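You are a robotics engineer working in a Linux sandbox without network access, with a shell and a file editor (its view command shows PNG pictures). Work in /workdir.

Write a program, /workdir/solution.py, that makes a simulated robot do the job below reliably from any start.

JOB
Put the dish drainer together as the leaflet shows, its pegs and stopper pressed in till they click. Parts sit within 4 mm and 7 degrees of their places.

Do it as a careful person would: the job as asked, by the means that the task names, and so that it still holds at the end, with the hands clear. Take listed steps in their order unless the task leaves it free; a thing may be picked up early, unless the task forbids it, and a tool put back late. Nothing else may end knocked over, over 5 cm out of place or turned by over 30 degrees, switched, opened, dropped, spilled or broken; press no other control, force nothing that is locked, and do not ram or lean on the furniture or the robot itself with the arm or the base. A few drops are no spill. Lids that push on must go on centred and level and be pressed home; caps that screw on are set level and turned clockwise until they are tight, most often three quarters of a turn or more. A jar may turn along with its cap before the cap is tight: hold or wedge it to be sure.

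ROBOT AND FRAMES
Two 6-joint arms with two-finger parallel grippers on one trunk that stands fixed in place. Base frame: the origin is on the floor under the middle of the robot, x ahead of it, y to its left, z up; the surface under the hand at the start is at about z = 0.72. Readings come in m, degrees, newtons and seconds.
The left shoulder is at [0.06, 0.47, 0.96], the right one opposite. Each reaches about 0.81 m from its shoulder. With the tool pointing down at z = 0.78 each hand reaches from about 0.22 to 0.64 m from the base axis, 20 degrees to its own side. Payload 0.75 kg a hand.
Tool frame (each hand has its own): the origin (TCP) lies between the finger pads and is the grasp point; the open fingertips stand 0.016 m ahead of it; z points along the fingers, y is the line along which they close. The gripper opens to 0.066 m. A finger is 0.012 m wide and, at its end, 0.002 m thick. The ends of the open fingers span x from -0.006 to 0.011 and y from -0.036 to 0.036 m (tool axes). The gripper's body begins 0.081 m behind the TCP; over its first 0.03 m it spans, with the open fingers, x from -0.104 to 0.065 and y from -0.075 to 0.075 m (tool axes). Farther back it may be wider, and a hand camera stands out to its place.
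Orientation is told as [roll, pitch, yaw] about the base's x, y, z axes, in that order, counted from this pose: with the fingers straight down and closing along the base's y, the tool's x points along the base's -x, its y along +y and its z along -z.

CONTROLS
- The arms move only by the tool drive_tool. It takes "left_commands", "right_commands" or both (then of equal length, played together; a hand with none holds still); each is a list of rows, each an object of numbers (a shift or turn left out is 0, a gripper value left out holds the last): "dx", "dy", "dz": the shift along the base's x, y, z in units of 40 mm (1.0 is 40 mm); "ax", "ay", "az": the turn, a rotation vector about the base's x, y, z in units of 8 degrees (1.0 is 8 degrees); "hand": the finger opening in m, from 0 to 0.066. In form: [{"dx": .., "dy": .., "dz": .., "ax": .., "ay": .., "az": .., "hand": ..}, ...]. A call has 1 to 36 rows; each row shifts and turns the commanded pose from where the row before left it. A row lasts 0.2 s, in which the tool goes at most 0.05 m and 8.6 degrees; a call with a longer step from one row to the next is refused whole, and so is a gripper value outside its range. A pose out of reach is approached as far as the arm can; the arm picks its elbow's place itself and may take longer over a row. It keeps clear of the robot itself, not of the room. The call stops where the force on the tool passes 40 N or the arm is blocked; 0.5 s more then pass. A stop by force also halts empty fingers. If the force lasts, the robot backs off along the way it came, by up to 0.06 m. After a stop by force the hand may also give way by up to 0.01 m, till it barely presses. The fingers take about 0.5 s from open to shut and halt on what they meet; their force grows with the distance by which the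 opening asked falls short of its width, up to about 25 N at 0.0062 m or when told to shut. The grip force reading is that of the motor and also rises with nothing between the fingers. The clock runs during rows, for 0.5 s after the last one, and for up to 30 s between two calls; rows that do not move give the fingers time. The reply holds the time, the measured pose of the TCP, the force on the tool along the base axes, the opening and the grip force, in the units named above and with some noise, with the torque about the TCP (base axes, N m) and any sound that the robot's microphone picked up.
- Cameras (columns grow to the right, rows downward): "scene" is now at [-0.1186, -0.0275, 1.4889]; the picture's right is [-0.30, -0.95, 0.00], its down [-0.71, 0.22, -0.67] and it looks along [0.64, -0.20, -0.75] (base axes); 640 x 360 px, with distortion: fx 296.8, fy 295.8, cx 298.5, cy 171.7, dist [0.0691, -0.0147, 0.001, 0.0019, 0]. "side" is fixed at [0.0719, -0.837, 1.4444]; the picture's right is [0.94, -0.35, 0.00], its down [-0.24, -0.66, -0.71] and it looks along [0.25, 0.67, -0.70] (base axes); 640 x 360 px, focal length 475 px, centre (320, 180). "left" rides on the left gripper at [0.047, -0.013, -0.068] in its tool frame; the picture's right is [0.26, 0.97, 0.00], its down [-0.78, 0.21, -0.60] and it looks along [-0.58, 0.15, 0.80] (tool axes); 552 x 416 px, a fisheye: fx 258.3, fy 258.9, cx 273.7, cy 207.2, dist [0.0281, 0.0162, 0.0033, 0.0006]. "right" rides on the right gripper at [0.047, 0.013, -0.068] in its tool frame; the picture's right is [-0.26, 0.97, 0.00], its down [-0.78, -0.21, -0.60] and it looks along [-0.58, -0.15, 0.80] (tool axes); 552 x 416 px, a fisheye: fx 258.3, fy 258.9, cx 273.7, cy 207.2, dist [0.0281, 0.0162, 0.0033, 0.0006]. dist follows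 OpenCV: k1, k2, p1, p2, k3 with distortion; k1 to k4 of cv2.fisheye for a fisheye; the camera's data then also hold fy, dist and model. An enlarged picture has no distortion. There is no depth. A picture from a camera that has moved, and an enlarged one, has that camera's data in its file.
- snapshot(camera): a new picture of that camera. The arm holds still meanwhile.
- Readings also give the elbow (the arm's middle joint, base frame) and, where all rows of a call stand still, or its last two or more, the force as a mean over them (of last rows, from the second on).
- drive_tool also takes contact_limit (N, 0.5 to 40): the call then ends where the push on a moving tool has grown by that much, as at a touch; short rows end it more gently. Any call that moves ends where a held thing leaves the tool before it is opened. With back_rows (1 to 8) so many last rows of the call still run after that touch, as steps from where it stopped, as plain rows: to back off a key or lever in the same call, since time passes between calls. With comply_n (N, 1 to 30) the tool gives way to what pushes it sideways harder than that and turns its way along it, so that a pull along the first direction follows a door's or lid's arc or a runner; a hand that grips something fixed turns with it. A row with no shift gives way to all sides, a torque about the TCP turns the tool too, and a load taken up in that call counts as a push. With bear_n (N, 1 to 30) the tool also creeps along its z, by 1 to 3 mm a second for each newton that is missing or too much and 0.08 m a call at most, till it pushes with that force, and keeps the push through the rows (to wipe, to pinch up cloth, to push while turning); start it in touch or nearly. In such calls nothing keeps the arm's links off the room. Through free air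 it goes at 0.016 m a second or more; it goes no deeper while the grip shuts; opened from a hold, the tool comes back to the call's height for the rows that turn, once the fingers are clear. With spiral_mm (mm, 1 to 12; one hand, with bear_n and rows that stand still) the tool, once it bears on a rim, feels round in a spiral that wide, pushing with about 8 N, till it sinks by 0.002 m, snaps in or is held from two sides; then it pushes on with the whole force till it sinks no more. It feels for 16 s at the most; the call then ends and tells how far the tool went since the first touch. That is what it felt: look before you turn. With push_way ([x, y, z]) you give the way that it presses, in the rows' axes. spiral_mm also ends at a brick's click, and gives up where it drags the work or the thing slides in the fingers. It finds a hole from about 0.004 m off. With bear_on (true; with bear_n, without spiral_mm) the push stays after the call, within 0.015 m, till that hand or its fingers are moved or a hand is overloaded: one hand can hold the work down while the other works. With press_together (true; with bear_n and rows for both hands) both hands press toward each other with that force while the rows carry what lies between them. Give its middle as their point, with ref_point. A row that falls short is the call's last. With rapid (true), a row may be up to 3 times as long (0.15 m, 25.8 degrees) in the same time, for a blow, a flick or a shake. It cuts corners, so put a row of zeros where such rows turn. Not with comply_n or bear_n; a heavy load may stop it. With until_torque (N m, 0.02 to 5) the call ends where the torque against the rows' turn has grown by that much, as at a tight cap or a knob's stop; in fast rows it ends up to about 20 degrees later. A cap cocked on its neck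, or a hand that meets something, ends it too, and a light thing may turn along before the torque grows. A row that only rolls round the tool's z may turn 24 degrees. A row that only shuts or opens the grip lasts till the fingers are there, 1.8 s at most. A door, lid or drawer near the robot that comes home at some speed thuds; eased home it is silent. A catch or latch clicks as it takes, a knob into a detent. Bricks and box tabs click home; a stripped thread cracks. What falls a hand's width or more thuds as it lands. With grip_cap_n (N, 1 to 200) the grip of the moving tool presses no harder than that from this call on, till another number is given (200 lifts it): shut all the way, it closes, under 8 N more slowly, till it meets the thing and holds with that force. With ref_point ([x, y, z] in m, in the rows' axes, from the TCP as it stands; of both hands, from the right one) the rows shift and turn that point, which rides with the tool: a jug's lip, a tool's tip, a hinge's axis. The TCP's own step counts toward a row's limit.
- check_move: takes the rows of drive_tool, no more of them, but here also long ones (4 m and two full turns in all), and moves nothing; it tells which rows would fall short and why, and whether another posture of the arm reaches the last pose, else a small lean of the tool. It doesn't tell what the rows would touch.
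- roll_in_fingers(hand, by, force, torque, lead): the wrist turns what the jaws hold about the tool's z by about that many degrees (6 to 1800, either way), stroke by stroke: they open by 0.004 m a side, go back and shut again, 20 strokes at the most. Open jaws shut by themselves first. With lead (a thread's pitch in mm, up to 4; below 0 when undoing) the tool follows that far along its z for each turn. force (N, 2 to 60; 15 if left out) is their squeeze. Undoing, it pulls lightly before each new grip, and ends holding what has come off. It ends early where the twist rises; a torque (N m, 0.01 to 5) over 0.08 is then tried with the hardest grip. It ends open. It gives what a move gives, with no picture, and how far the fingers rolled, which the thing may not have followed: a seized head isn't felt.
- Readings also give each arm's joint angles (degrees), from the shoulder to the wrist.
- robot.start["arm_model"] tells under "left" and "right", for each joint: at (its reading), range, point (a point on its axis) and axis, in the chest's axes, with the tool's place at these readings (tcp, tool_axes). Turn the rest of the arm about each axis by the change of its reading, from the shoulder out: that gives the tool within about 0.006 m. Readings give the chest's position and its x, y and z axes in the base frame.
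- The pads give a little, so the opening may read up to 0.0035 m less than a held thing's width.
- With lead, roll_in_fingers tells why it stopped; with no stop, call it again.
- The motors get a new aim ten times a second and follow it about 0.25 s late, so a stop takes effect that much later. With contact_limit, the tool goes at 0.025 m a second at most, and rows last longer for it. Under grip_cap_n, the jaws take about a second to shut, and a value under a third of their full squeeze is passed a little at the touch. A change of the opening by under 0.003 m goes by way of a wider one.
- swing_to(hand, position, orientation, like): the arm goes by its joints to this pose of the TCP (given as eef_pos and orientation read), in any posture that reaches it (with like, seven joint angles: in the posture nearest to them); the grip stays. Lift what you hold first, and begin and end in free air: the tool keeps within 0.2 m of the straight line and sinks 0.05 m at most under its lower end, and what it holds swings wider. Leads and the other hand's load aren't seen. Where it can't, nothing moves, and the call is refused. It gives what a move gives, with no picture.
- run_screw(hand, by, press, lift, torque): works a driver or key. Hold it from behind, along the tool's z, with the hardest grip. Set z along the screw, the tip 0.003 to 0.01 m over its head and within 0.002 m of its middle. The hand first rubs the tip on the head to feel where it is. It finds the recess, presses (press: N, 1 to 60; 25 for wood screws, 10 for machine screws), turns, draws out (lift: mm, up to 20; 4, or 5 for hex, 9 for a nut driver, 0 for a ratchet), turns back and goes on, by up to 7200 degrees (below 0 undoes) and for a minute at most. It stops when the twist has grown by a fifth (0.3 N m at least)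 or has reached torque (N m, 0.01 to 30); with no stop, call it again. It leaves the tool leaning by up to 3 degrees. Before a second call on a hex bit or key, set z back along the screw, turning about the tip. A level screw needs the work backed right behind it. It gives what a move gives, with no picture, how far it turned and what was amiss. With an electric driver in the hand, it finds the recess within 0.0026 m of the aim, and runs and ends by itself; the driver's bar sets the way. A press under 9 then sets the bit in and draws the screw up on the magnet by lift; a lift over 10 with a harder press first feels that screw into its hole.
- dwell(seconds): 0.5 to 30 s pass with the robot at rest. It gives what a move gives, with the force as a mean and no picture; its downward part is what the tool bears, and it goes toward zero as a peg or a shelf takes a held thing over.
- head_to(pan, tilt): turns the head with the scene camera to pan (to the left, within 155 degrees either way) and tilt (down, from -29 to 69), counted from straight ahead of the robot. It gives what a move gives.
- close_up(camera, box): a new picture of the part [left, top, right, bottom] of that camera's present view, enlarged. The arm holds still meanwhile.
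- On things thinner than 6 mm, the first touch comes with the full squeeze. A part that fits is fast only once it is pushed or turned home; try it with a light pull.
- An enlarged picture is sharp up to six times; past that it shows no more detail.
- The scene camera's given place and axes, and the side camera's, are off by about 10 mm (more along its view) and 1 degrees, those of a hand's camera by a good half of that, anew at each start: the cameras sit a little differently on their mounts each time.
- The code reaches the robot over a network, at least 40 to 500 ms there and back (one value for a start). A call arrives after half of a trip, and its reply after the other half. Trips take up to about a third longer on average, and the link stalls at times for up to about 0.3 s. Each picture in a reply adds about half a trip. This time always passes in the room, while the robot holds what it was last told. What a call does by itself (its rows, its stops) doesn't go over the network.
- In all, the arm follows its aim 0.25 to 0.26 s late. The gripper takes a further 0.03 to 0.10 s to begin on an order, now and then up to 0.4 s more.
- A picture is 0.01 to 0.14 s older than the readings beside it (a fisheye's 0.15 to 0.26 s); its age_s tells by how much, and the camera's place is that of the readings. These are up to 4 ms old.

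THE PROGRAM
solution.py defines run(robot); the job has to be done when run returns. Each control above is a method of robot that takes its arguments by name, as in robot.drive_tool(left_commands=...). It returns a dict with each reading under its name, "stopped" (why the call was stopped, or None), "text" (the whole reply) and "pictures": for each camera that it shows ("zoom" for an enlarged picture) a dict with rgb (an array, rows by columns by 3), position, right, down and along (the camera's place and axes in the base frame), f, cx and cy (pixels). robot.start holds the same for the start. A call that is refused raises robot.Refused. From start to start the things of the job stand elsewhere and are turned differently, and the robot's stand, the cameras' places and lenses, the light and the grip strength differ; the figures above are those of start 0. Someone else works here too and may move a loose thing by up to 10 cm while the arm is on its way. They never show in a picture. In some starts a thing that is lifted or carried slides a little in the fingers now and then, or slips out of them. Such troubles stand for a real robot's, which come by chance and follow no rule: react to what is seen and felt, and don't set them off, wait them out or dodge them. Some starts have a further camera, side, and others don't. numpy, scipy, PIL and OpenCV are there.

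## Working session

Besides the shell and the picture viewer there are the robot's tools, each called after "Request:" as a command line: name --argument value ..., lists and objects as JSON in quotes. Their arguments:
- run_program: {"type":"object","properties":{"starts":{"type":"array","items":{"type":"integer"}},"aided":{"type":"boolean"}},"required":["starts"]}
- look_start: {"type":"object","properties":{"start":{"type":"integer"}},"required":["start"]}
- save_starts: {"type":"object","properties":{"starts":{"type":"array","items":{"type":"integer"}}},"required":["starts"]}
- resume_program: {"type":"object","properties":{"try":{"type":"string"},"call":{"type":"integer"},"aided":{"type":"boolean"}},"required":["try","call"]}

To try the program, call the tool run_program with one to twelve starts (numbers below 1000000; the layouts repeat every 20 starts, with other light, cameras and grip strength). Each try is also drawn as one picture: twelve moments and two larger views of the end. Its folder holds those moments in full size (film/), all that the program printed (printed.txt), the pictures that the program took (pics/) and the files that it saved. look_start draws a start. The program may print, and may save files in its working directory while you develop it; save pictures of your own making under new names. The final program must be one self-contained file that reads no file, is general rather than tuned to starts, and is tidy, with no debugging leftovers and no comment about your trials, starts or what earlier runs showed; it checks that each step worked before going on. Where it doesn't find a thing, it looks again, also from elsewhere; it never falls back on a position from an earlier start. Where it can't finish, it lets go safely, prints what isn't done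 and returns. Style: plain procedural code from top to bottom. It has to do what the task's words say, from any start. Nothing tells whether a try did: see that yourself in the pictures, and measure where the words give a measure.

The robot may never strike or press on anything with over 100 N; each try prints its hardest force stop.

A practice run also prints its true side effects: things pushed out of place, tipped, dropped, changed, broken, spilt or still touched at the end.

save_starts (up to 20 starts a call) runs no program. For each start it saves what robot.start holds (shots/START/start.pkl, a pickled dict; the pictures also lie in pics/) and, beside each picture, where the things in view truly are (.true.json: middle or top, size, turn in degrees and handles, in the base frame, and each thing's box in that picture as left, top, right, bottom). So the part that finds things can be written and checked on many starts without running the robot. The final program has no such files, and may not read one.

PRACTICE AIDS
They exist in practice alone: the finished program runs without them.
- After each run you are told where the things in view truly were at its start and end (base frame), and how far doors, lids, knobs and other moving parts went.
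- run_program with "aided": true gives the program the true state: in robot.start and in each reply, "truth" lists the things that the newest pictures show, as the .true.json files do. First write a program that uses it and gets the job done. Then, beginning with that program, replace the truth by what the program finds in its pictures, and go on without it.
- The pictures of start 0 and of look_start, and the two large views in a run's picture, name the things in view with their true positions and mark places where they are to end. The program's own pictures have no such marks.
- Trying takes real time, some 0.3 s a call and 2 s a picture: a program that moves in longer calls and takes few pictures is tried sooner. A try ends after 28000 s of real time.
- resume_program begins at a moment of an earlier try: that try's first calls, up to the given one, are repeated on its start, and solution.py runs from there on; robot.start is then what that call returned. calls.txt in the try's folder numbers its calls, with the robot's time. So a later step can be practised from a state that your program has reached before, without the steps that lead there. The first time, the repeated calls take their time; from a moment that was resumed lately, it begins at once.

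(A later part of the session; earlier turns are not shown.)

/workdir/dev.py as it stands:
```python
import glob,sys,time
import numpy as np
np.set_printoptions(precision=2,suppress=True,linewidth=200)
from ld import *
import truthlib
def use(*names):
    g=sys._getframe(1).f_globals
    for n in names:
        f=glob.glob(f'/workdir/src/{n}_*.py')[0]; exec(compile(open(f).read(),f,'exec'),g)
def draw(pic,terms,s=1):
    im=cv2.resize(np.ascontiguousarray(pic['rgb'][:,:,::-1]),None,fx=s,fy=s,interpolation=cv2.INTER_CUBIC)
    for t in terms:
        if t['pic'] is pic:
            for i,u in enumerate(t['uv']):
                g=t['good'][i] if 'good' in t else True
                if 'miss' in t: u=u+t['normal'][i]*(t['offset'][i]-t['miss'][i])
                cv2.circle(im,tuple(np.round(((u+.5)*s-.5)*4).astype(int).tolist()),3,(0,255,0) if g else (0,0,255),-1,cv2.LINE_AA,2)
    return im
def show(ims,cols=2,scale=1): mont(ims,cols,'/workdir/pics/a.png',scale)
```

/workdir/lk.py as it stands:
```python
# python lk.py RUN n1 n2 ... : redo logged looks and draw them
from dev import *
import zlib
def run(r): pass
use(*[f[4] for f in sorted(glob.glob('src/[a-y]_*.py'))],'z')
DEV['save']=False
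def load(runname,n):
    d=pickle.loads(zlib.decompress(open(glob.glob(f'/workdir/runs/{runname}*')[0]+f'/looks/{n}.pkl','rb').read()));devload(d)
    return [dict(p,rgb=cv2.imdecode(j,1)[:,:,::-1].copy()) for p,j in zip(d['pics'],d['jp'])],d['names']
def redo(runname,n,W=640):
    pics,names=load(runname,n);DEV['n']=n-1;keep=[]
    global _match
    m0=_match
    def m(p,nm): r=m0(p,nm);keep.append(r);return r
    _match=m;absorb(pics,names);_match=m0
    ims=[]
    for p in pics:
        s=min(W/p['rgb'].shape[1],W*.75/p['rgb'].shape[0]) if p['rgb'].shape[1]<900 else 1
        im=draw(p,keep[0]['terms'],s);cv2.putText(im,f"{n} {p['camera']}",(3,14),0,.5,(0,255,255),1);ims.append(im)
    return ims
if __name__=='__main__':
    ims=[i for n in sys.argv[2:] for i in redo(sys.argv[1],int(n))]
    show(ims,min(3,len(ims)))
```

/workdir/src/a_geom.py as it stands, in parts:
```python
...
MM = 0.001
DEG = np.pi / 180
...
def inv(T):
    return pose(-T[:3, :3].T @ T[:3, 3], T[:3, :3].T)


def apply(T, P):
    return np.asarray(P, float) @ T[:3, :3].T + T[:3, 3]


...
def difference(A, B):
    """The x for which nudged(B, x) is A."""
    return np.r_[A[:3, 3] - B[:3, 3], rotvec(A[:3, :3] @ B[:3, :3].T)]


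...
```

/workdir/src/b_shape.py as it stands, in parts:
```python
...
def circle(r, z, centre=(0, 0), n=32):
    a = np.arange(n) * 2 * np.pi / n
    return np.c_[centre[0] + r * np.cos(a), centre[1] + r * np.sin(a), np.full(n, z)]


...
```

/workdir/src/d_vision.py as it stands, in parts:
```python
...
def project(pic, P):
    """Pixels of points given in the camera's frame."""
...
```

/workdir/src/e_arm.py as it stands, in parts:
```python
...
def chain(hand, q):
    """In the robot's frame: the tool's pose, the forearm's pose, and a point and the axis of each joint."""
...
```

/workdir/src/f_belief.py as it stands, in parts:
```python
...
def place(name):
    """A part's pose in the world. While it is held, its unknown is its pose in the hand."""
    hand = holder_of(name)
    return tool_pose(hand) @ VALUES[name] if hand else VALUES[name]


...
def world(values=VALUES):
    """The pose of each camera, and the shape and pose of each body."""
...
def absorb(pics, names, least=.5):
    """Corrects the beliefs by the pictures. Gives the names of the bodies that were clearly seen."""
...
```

View /workdir/pics/a.png

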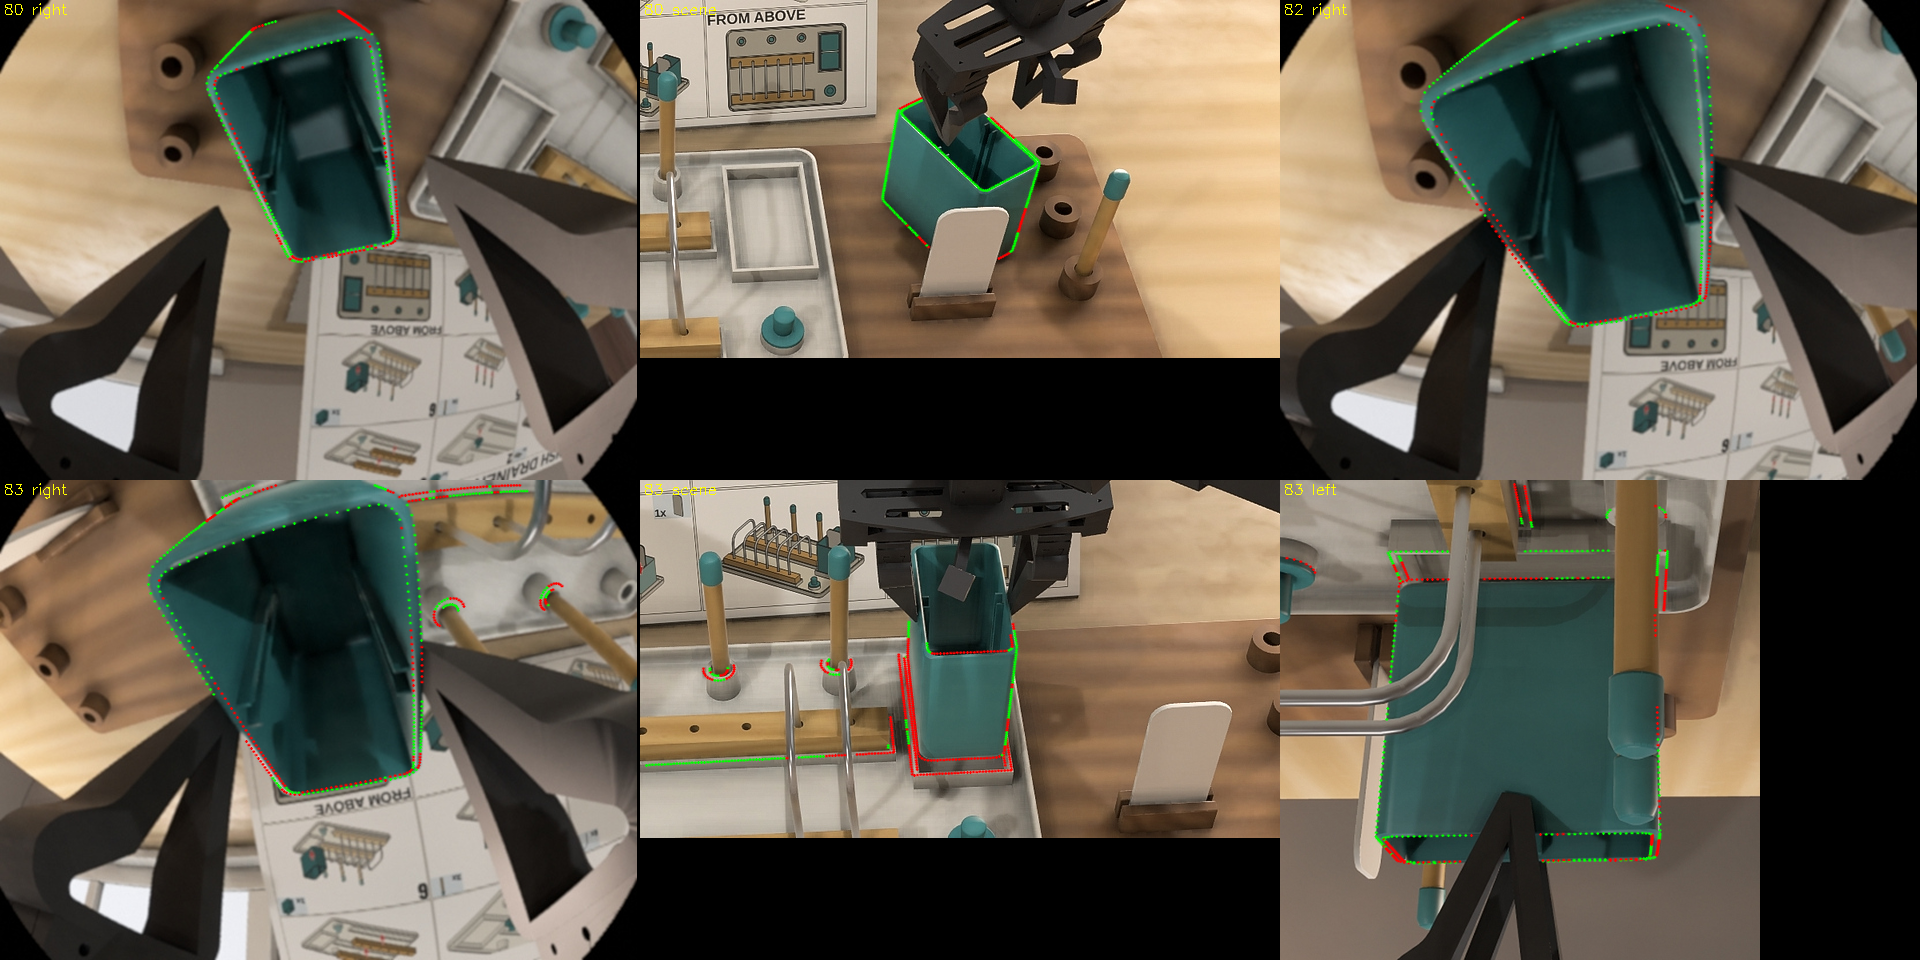

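```bash
cd /workdir; cat > t.py <<'E'
from lk import *
ims=[]
for n,k in ((80,0),(82,0),(80,1),(83,0)):
    pics,names=load('015',n);
    if n!=83: absorb(pics,names)
    else: absorb(pics[:1],['cup 1'])
    p=pics[k];cam=world()[0][p['camera']];T=inv(cam)@place('cup 1')
    for s in (1,-1):
        c=project(p,apply(T,[0,s*.023,.085]));R=40 if k==0 else 22;S=240/R
        M=np.array([[S,0,240-S*c[0]],[0,S,240-S*c[1]]])
        im=cv2.warpAffine(np.ascontiguousarray(p['rgb'][:,:,::-1]),M,(480,480),flags=cv2.INTER_CUBIC)
        im=(255*(im/255.)**.55).astype(np.uint8)
        def pt(P): u=project(p,apply(T,np.array(P)*MM));return tuple(((M[:,:2]@u+M[:,2])).round().astype(int).tolist())
        for z,col in ((95,(0,0,255)),(85,(0,255,255))):
            for x in (-4,-2,0,2,4):
                for y in (25.3,21.3): cv2.circle(im,pt([x,s*y,z]),2,col,-1)
        ims.append(im)
show(ims,4)
E
python t.py
```

```text
[0 0s] L1 r:cup1=193/350 s:cup1=235/286 odd 1.9 r0.9mm/0.84  2.3s
[0 0s] L2 r:cup1=201/330 odd 1.1 r0.5mm/0.19  0.4s
[0 0s] L3 r:cup1=193/350 s:cup1=235/286 odd 1.9 r0.9mm/0.84  1.6s
[0 0s] L4 r:cup1=199/329 odd 3.9 r0.7mm/0.45  0.4s
```

View /workdir/pics/a.png

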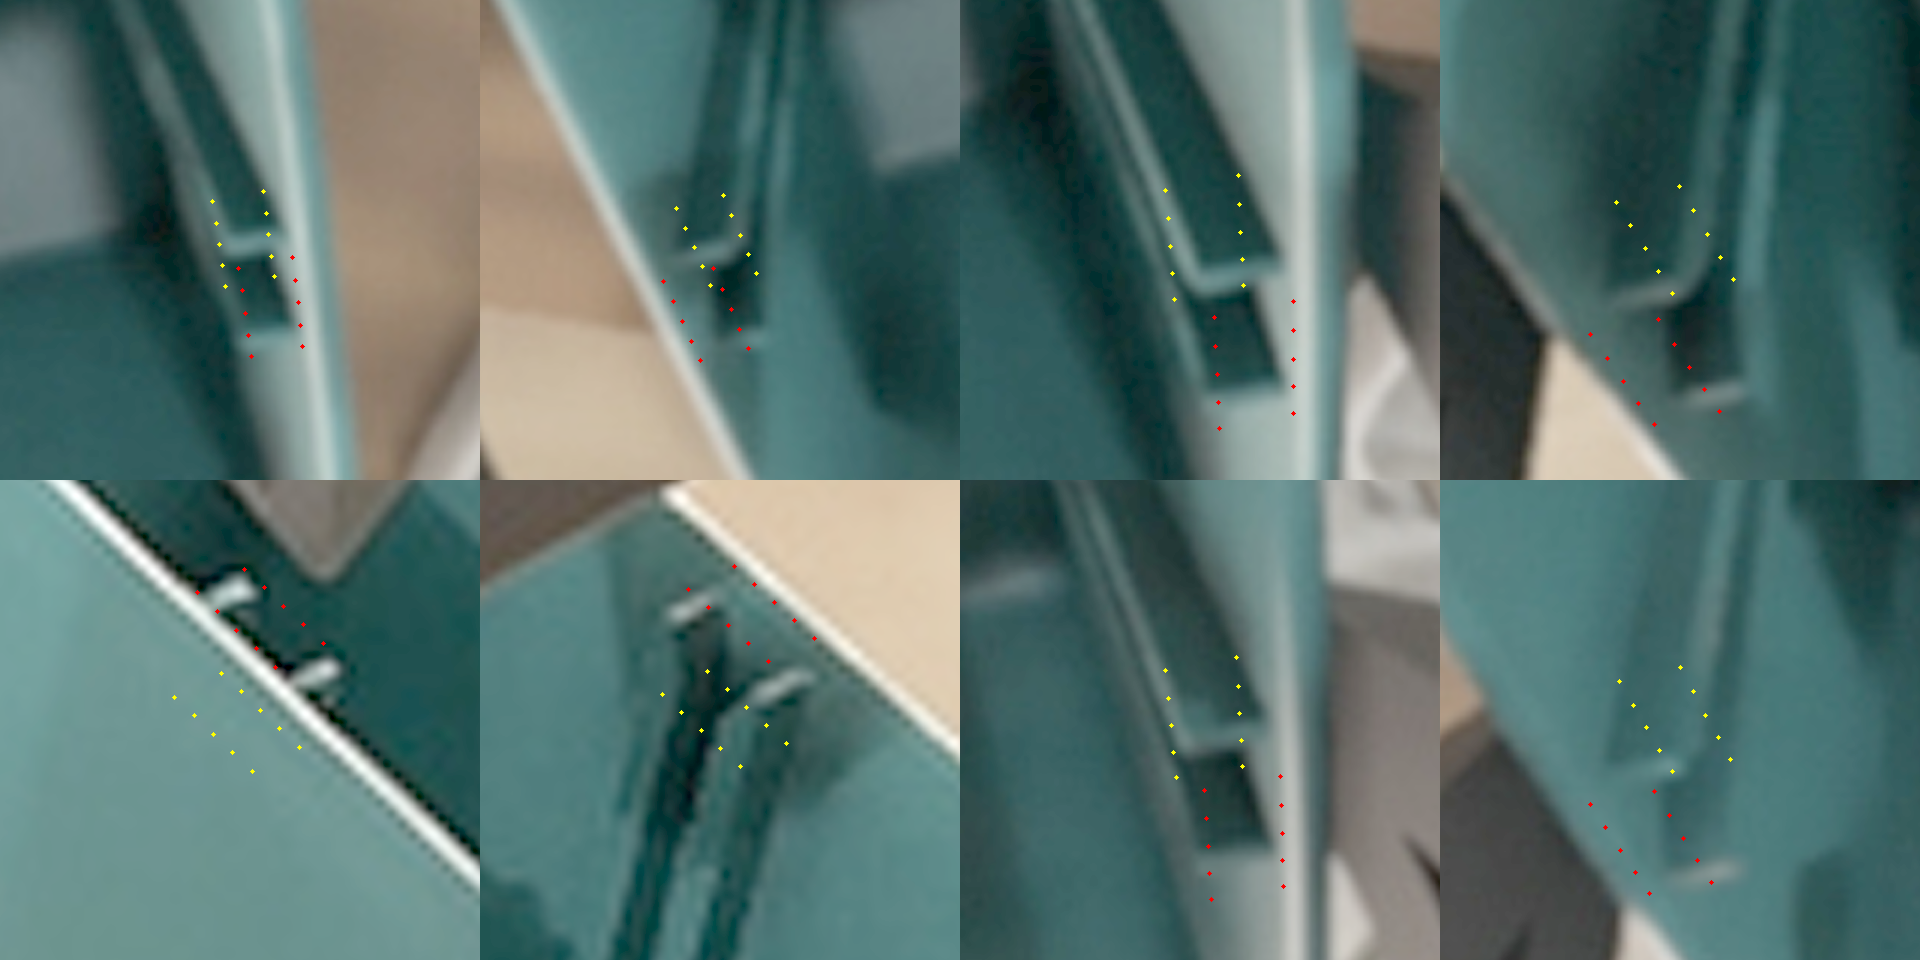

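```bash
cd /workdir; python lk.py 015 53 62 | cut -c1-250
```

```text
[0 0s] L53 l:tray=240/350 l:rail1=183/189 l:rail2=289/296 l:hoop5=106/130 s:tray=279/350 s:rail1=153/175 s:rail2=220/231 s:hoop5=89/104 r:tray=125/271 r:rail1=181/187 r:rail2=184/188 r:hoop5=176/197 odd 1.2 l0.2mm/0.03 r0.1mm/0.01  12.4s
[0 0s] L62 r:tray=47/63 r:peg1=76/109 s:tray=278/350 s:peg1=57/78 l:tray=194/350 l:peg1=107/124 odd 1.5 l0.1mm/0.03 r0.4mm/0.13  4.7s
```

View /workdir/pics/a.png

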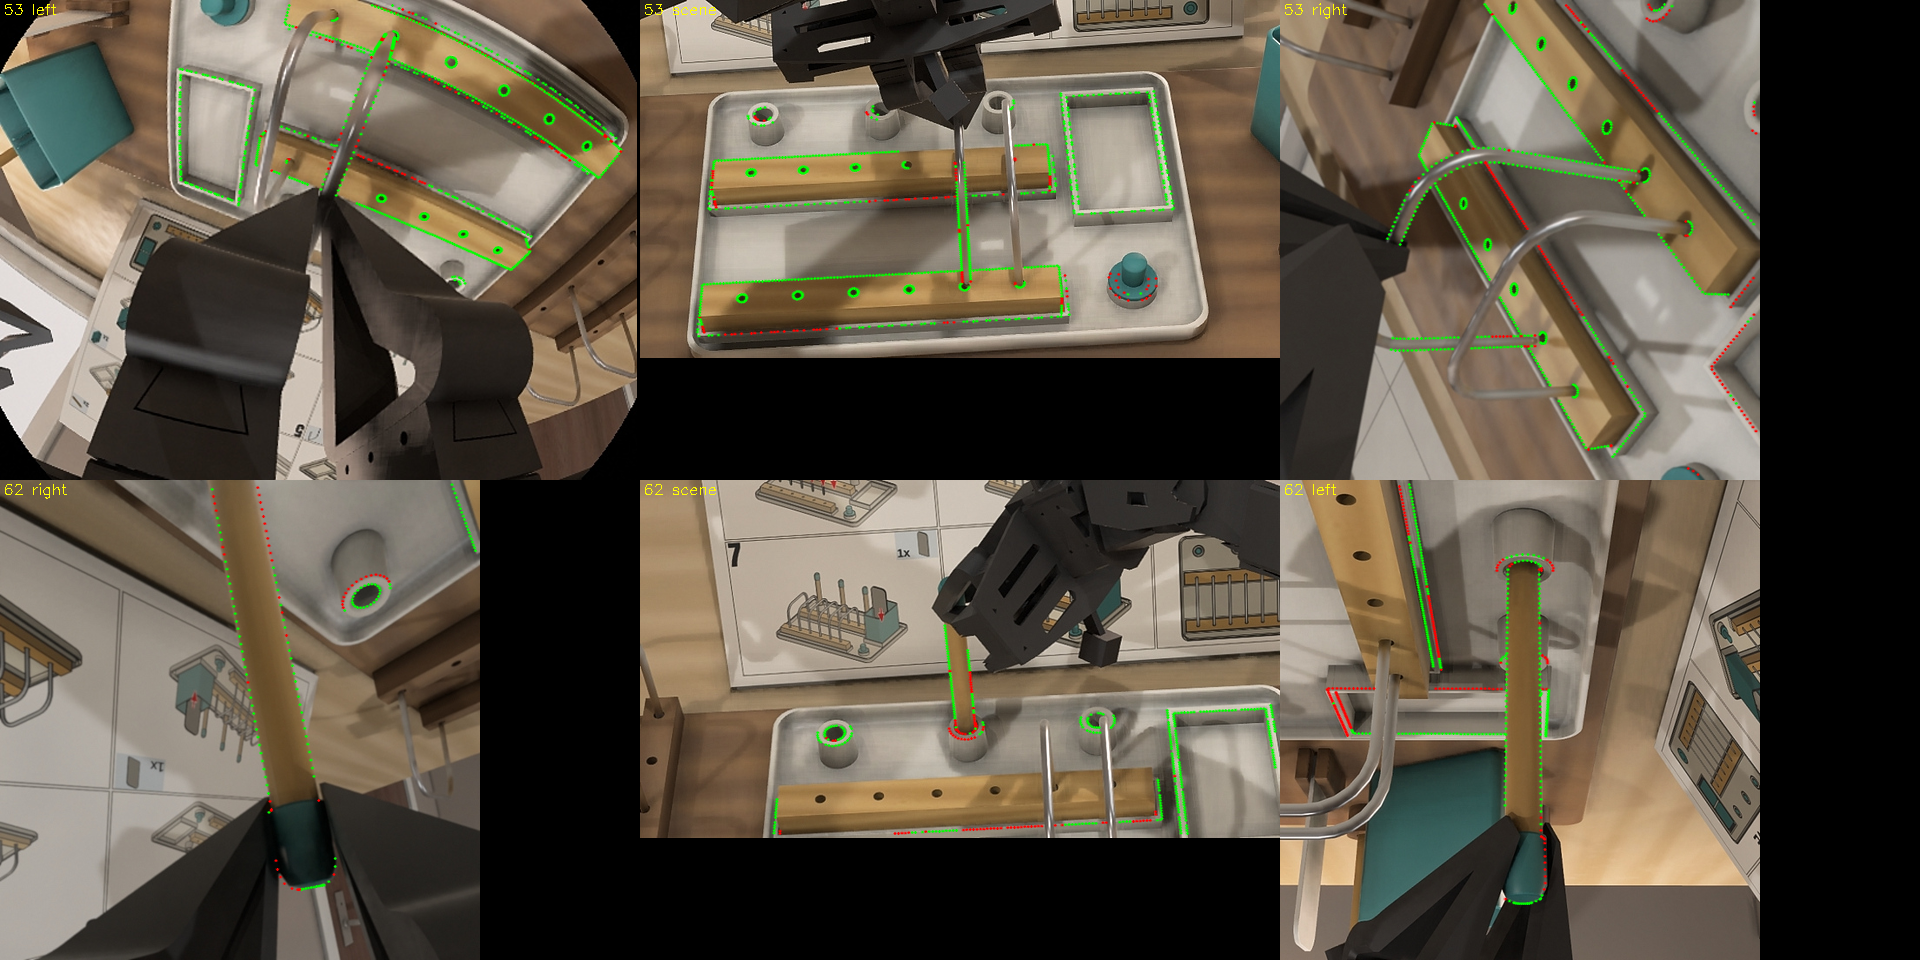

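```bash
cd /workdir; cat > t.py <<'E'
from lk import *
import cProfile,pstats
pics,names=load('015',53)
cProfile.run('absorb(pics,names)','/tmp/p')
pstats.Stats('/tmp/p').sort_stats('cumtime').print_stats(18)
E
python t.py | cut -c1-150 | grep -v '^$'; nproc; uptime
```

```text
[0 0s] L1 l:tray=240/350 l:rail1=183/189 l:rail2=289/296 l:hoop5=106/130 s:tray=279/350 s:rail1=153/175 s:rail2=220/231 s:hoop5=89/104 r:tray=125/271 
Mon Dec 21 17:47:01 2026    /tmp/p
         1576446 function calls (1576302 primitive calls) in 16.683 seconds
   Ordered by: cumulative time
   List reduced from 235 to 18 due to restriction <18>
   ncalls  tottime  percall  cumtime  percall filename:lineno(function)
        1    0.000    0.000   16.683   16.683 {built-in method builtins.exec}
        1    0.000    0.000   16.683   16.683 <string>:1(<module>)
        1    0.000    0.000   16.683   16.683 /workdir/src/z_dev.py:29(absorb)
        1    0.000    0.000   16.680   16.680 /workdir/src/f_belief.py:196(absorb)
        1    0.000    0.000   16.676   16.676 /workdir/src/z_dev.py:27(match)
        1    0.001    0.001   16.676   16.676 /workdir/src/f_belief.py:171(match)
       14    0.664    0.047   16.473    1.177 /workdir/src/d_vision.py:190(fit)
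       13    0.246    0.019    9.065    0.697 /workdir/src/d_vision.py:166(rough_search)
       69    0.115    0.002    7.947    0.115 /workdir/src/d_vision.py:78(edge_terms)
   225/81    0.218    0.001    7.300    0.090 {built-in method builtins.sum}
      111    0.751    0.007    7.298    0.066 /workdir/src/d_vision.py:179(<genexpr>)
       72    0.240    0.003    6.541    0.091 /workdir/src/d_vision.py:154(map_scores)
      108    2.842    0.026    6.213    0.058 /workdir/src/d_vision.py:129(edge_maps)
     2644    0.057    0.000    5.532    0.002 /workdir/src/f_belief.py:147(scene)
     2553    0.024    0.000    5.493    0.002 /workdir/src/d_vision.py:195(scaled)
     2220    0.015    0.000    4.682    0.002 /workdir/src/f_belief.py:180(single)
     2645    0.206    0.000    2.827    0.001 /workdir/src/f_belief.py:33(corrected)
     2644    0.158    0.000    2.649    0.001 /workdir/src/f_belief.py:93(world)
2
 17:47:02 up  1:00,  0 users,  load average: 0.71, 0.37, 0.23
```

```bash
cd /workdir; cat > t.py <<'E'
from lk import *
log=pickle.load(open('runs/015_start1/log.pkl','rb'))
for e in log:
    if e[0]=='drive_tool' and 'snap' in e[2]['text']:
        print({k:v for k,v in e[2].items() if k not in('text','truth') and not k.startswith('left')});print(e[2]['text'][-700:]);break
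import collections
print(collections.Counter(l for e in log if e[0]=='drive_tool' for l in e[2]['text'].split('\n') if 'heard' in l))
prev=None
for e in log:
    if e[0]=='follow':
        h=e[1];q0,path,q,l=e[2]
        a,b=chain(h,path[-1])[0],chain(h,q)[0];d=difference(b,a);L=np.linalg.norm(difference(chain(h,q0)[0],a)[:3])
        if L<.03 and len(path)>7: print(h[0],len(path),f'{L*1e3:.0f}',(d[:3]/MM).round(1),(d[3:]/DEG).round(1),((q-path[-1])/DEG*np.sign(path[-1]-path[-3])).round(2))
E
python t.py | cut -c1-900 | head -70; python - <<'E'
import pickle
s=pickle.load(open('/workdir/shots/0/start.pkl','rb'))
print([ (j['range']) for j in s['arm_model']['left']['joints']] if 'joints' in s['arm_model']['left'] else s['arm_model']['left'])
E
```

```text
{'stopped': None, 'clock': 107.1, 'right_eef_pos': [0.4198, -0.0958, 0.7677], 'right_orientation': [3.4, 13.7, 1.8], 'right_contact_force': [-0.6, 0.3, 14.3], 'right_mean force': [-1.39, 0.95, 15.09], 'right_torque': [-0.04, 0.25, -0.05], 'right_gripper_width': 0.014, 'right_finger_force': 28.1, 'right_joint angles': [41.8, 53.2, 0.0, 62.5, 11.9, 73.0, 36.0], 'right_elbow': [0.266, -0.2846, 1.0944], "right joints allow a turn about the tool's z of": [140.0, -210.0], 'chest position': [-0.0002, 0.0002, 0.96], 'chest axes': [[1.0, 0.0, 0.0002], [0.0, 1.0, -0.0001], [-0.0002, 0.0001, 1.0]], 'head pan, tilt': [-3.1, 52.1], 'heard': 'snap'}
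width: 0.066
left_finger_force: 0.0
left_joint angles: [33.1, 40.3, 0.0, 67.7, 24.0, 68.3, -99.1]
left_elbow: [0.2623, 0.3388, 1.1491]
right_eef_pos: [0.4198, -0.0958, 0.7677]
right_orientation: [3.4, 13.7, 1.8]
right_contact_force: [-0.6, 0.3, 14.3]
right_mean force: [-1.39, 0.95, 15.09]
right_torque: [-0.04, 0.25, -0.05]
right_gripper_width: 0.014
right_finger_force: 28.1
right_joint angles: [41.8, 53.2, 0.0, 62.5, 11.9, 73.0, 36.0]
right_elbow: [0.266, -0.2846, 1.0944]
right joints allow a turn about the tool's z of: [140.0, -210.0]
chest position: [-0.0002, 0.0002, 0.96]
chest axes: [[1.0, 0.0, 0.0002], [0.0, 1.0, -0.0001], [-0.0002, 0.0001, 1.0]]
head pan, tilt: [-3.1, 52.1]
heard: snap
Counter({'heard: snap': 3, 'heard: thud': 1})
r 10 23 [ 0.7 -0.4  0.5] [ 0.   0.1 -0.1] [ 0.18 -0.02 -0.13 -0.05 -0.21 -0.17]
r 9 13 [ 1.  -0.5  1.9] [-0.  0.  0.] [-0.11 -0.09 -0.22 -0.05 -0.34  0.05]
r 12 12 [0.3 0.2 3.2] [ 0.1 -0.1  0.2] [ 0.01 -0.3  -0.09 -0.05 -0.32  0.08]
r 12 3 [ 0.2 -0.1  2.9] [ 0.1 -0.1  0.2] [-0.02 -0.34  0.06 -0.   -0.21  0.23]
r 12 3 [-0.9 -0.4 -0.1] [-0.2  0.2  0.1] [ 0.03  0.02  0.01 -0.01 -0.25  0.04]
l 10 22 [ 1.4 -0.9  1.7] [-0.1 -0.2  0. ] [ 0.02 -0.06 -0.31  0.15 -0.22  0.06]
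l 9 2 [ 1.4 -0.6  0.7] [-0.2 -0.1 -0.1] [ 0.09 -0.04 -0.14  0.07  0.07 -0.12]
l 9 9 [-0.2  0.6 -1.5] [0.  0.  0.1] [-0.01  0.02  0.26 -0.    0.27 -0.04]
l 12 8 [ 0.9 -1.   0.3] [-0.  -0.1  0.1] [ 0.04  0.18  0.41 -0.07 -0.08 -0.17]
l 10 25 [ 2.4 -1.4  2.7] [-0.2 -0.2  0.2] [-0.09  0.02  0.57  0.33 -0.2   0.39]
l 9 4 [2.  0.1 2.8] [-0.1 -0.1  0.1] [-0.17 -0.24  0.07  0.06 -0.16  0.01]
l 10 3 [ 0.9 -0.4  0.8] [ 0.  -0.1  0.1] [-0.02  0.05  0.28  0.26 -0.18  0.27]
l 9 9 [-0.8  1.3 -0.3] [ 0.2 -0.   0. ] [ 0.01 -0.17 -0.31 -0.24  0.1  -0.14]
l 12 10 [ 0.2 -0.1 -0.1] [-0.1 -0.1  0.2] [ 0.01 -0.02 -0.1   0.21  0.21  0.1 ]
l 9 23 [ 0.3 -0.7  1.2] [-0.4 -0.1 -0. ] [-0.04 -0.15  0.03  0.29  0.07  0.25]
l 9 10 [-1.4  2.3 -5.2] [ 0.3  0.5 -0.2] [-0.13  0.06  0.79  0.33  0.24  0.46]
l 12 5 [-1.1  1.  -1.4] [-0.   0.1 -0.1] [-0.03 -0.26  0.76  0.2   0.4   0.25]
l 10 21 [-0.9  0.6  0. ] [-0.   0.2 -0.3] [-0.04 -0.04  0.12  0.   -0.19  0.28]
l 9 10 [-0.8 -1.  -0.5] [-0.1 -0.  -0.1] [ 0.1  -0.02  0.15  0.07  0.24 -0.  ]
l 12 9 [-1.2  0.2  0.9] [-0.4 -0.1 -0.2] [-0.   -0.61  1.05  0.24  0.76  0.27]
r 10 22 [ 1.1  0.1 -1.2] [-0.2  0.  -0.2] [ 0.1   0.18  0.18 -0.02  0.34 -0.12]
r 9 12 [-0.1 -0.5 -0.7] [-0.   0.1 -0. ] [-0.04 -0.05  0.21  0.17  0.07  0.14]
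r 12 9 [-0.3  0.3  0.2] [0.1 0.1 0.1] [-0.01  0.04 -0.09  0.25 -0.12  0.15]
r 9 23 [-0.6  0.2 -1. ] [0.1 0.1 0.1] [ 0.01  0.04 -0.12 -0.16  0.15 -0.19]
r 9 2 [ 0.1 -0.  -1.2] [0.2 0.2 0.1] [ 0.13  0.14  0.02 -0.36  0.23 -0.37]
r 9 15 [-0.  -1.  -2.5] [-0.5  0.3  0. ] [-0.02  0.36 -0.4  -0.26 -0.57 -0.1 ]
r 12 6 [-0.6  0.2 -0.4] [0.  0.1 0.1] [ 0.01 -0.02  0.11  0.15  0.03  0.13]
r 8 18 [1.4 2.2 7.7] [ 0.3 -0.6 -0. ] [ 0.14 -0.35 -0.6   0.38 -0.24 -0.35]
r 10 22 [ 0.5 -0.   1.4] [ 0.  -0.1  0.1] [ 0.02 -0.13  0.07 -0.02 -0.09  0.14]
r 10 22 [-0.9 -1.  -1.1] [-0.4  0.2 -0.1] [ 0.06  0.05  0.04 -0.55 -0.11 -0.55]
r 9 2 [-0.6 -0.9  0.3] [-0.2  0.1  0.1] [-0.05 -0.09  0.03 -0.22 -0.25 -0.1 ]
r 9 2 [ 0.2 -0.5 -0.4] [ 0.1 -0.1  0. ] [-0.09  0.02  0.09  0.14  0.11  0.26]
r 9 12 [-1.4 -0.1  2.7] [ 0.1 -0.1  0.3] [ 0.03  0.43  0.29  0.1  -0.07  0.22]
r 12 12 [-0.1  0.2  2. ] [ 0.1 -0.2  0.1] [ 0.01  0.19 -0.01  0.04  0.    0.1 ]
r 12 2 [-0.4  0.7  0.1] [ 0.1 -0.1  0.1] [0.07 0.07 0.12 0.02 0.14 0.07]
{'at': [53.62, 25.07, 0.0, 63.16, -0.12, 92.55, 53.54], 'range': [[-175.0, 175.0], [-104.0, 70.0], [0.0, 0.0], [2.0, 178.0], [-175.0, 175.0], [-105.0, 126.0], [-175.0, 175.0]], 'point': [[0.06, 0.47, -0.0481], [0.06, 0.47, 0.0], [0.06, 0.47, 0.0], [0.1674, 0.3242, 0.2465], [0.2859, 0.1633, 0.2527], [0.3452, 0.0828, 0.2558], [0.3446, 0.0841, 0.151]], 'axis': [[0.0, 0.0, -1.0], [0.8051, 0.5931, 0.0], [0.0, 0.0, 0.0], [0.8051, 0.5931, 0.0], [-0.5928, 0.8048, -0.0309], [0.8051, 0.5931, 0.0021], [0.0064, -0.0122, 0.9999]], 'slides': [False, False, False, False, False, False, False], 'tcp': [0.344, 0.0852, 0.056], 'tool_axes': [[-1.0, 0.0006, 0.0056], [0.0006, 0.9999, 0.0122], [-0.0056, 0.0122, -0.9999]]}
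```

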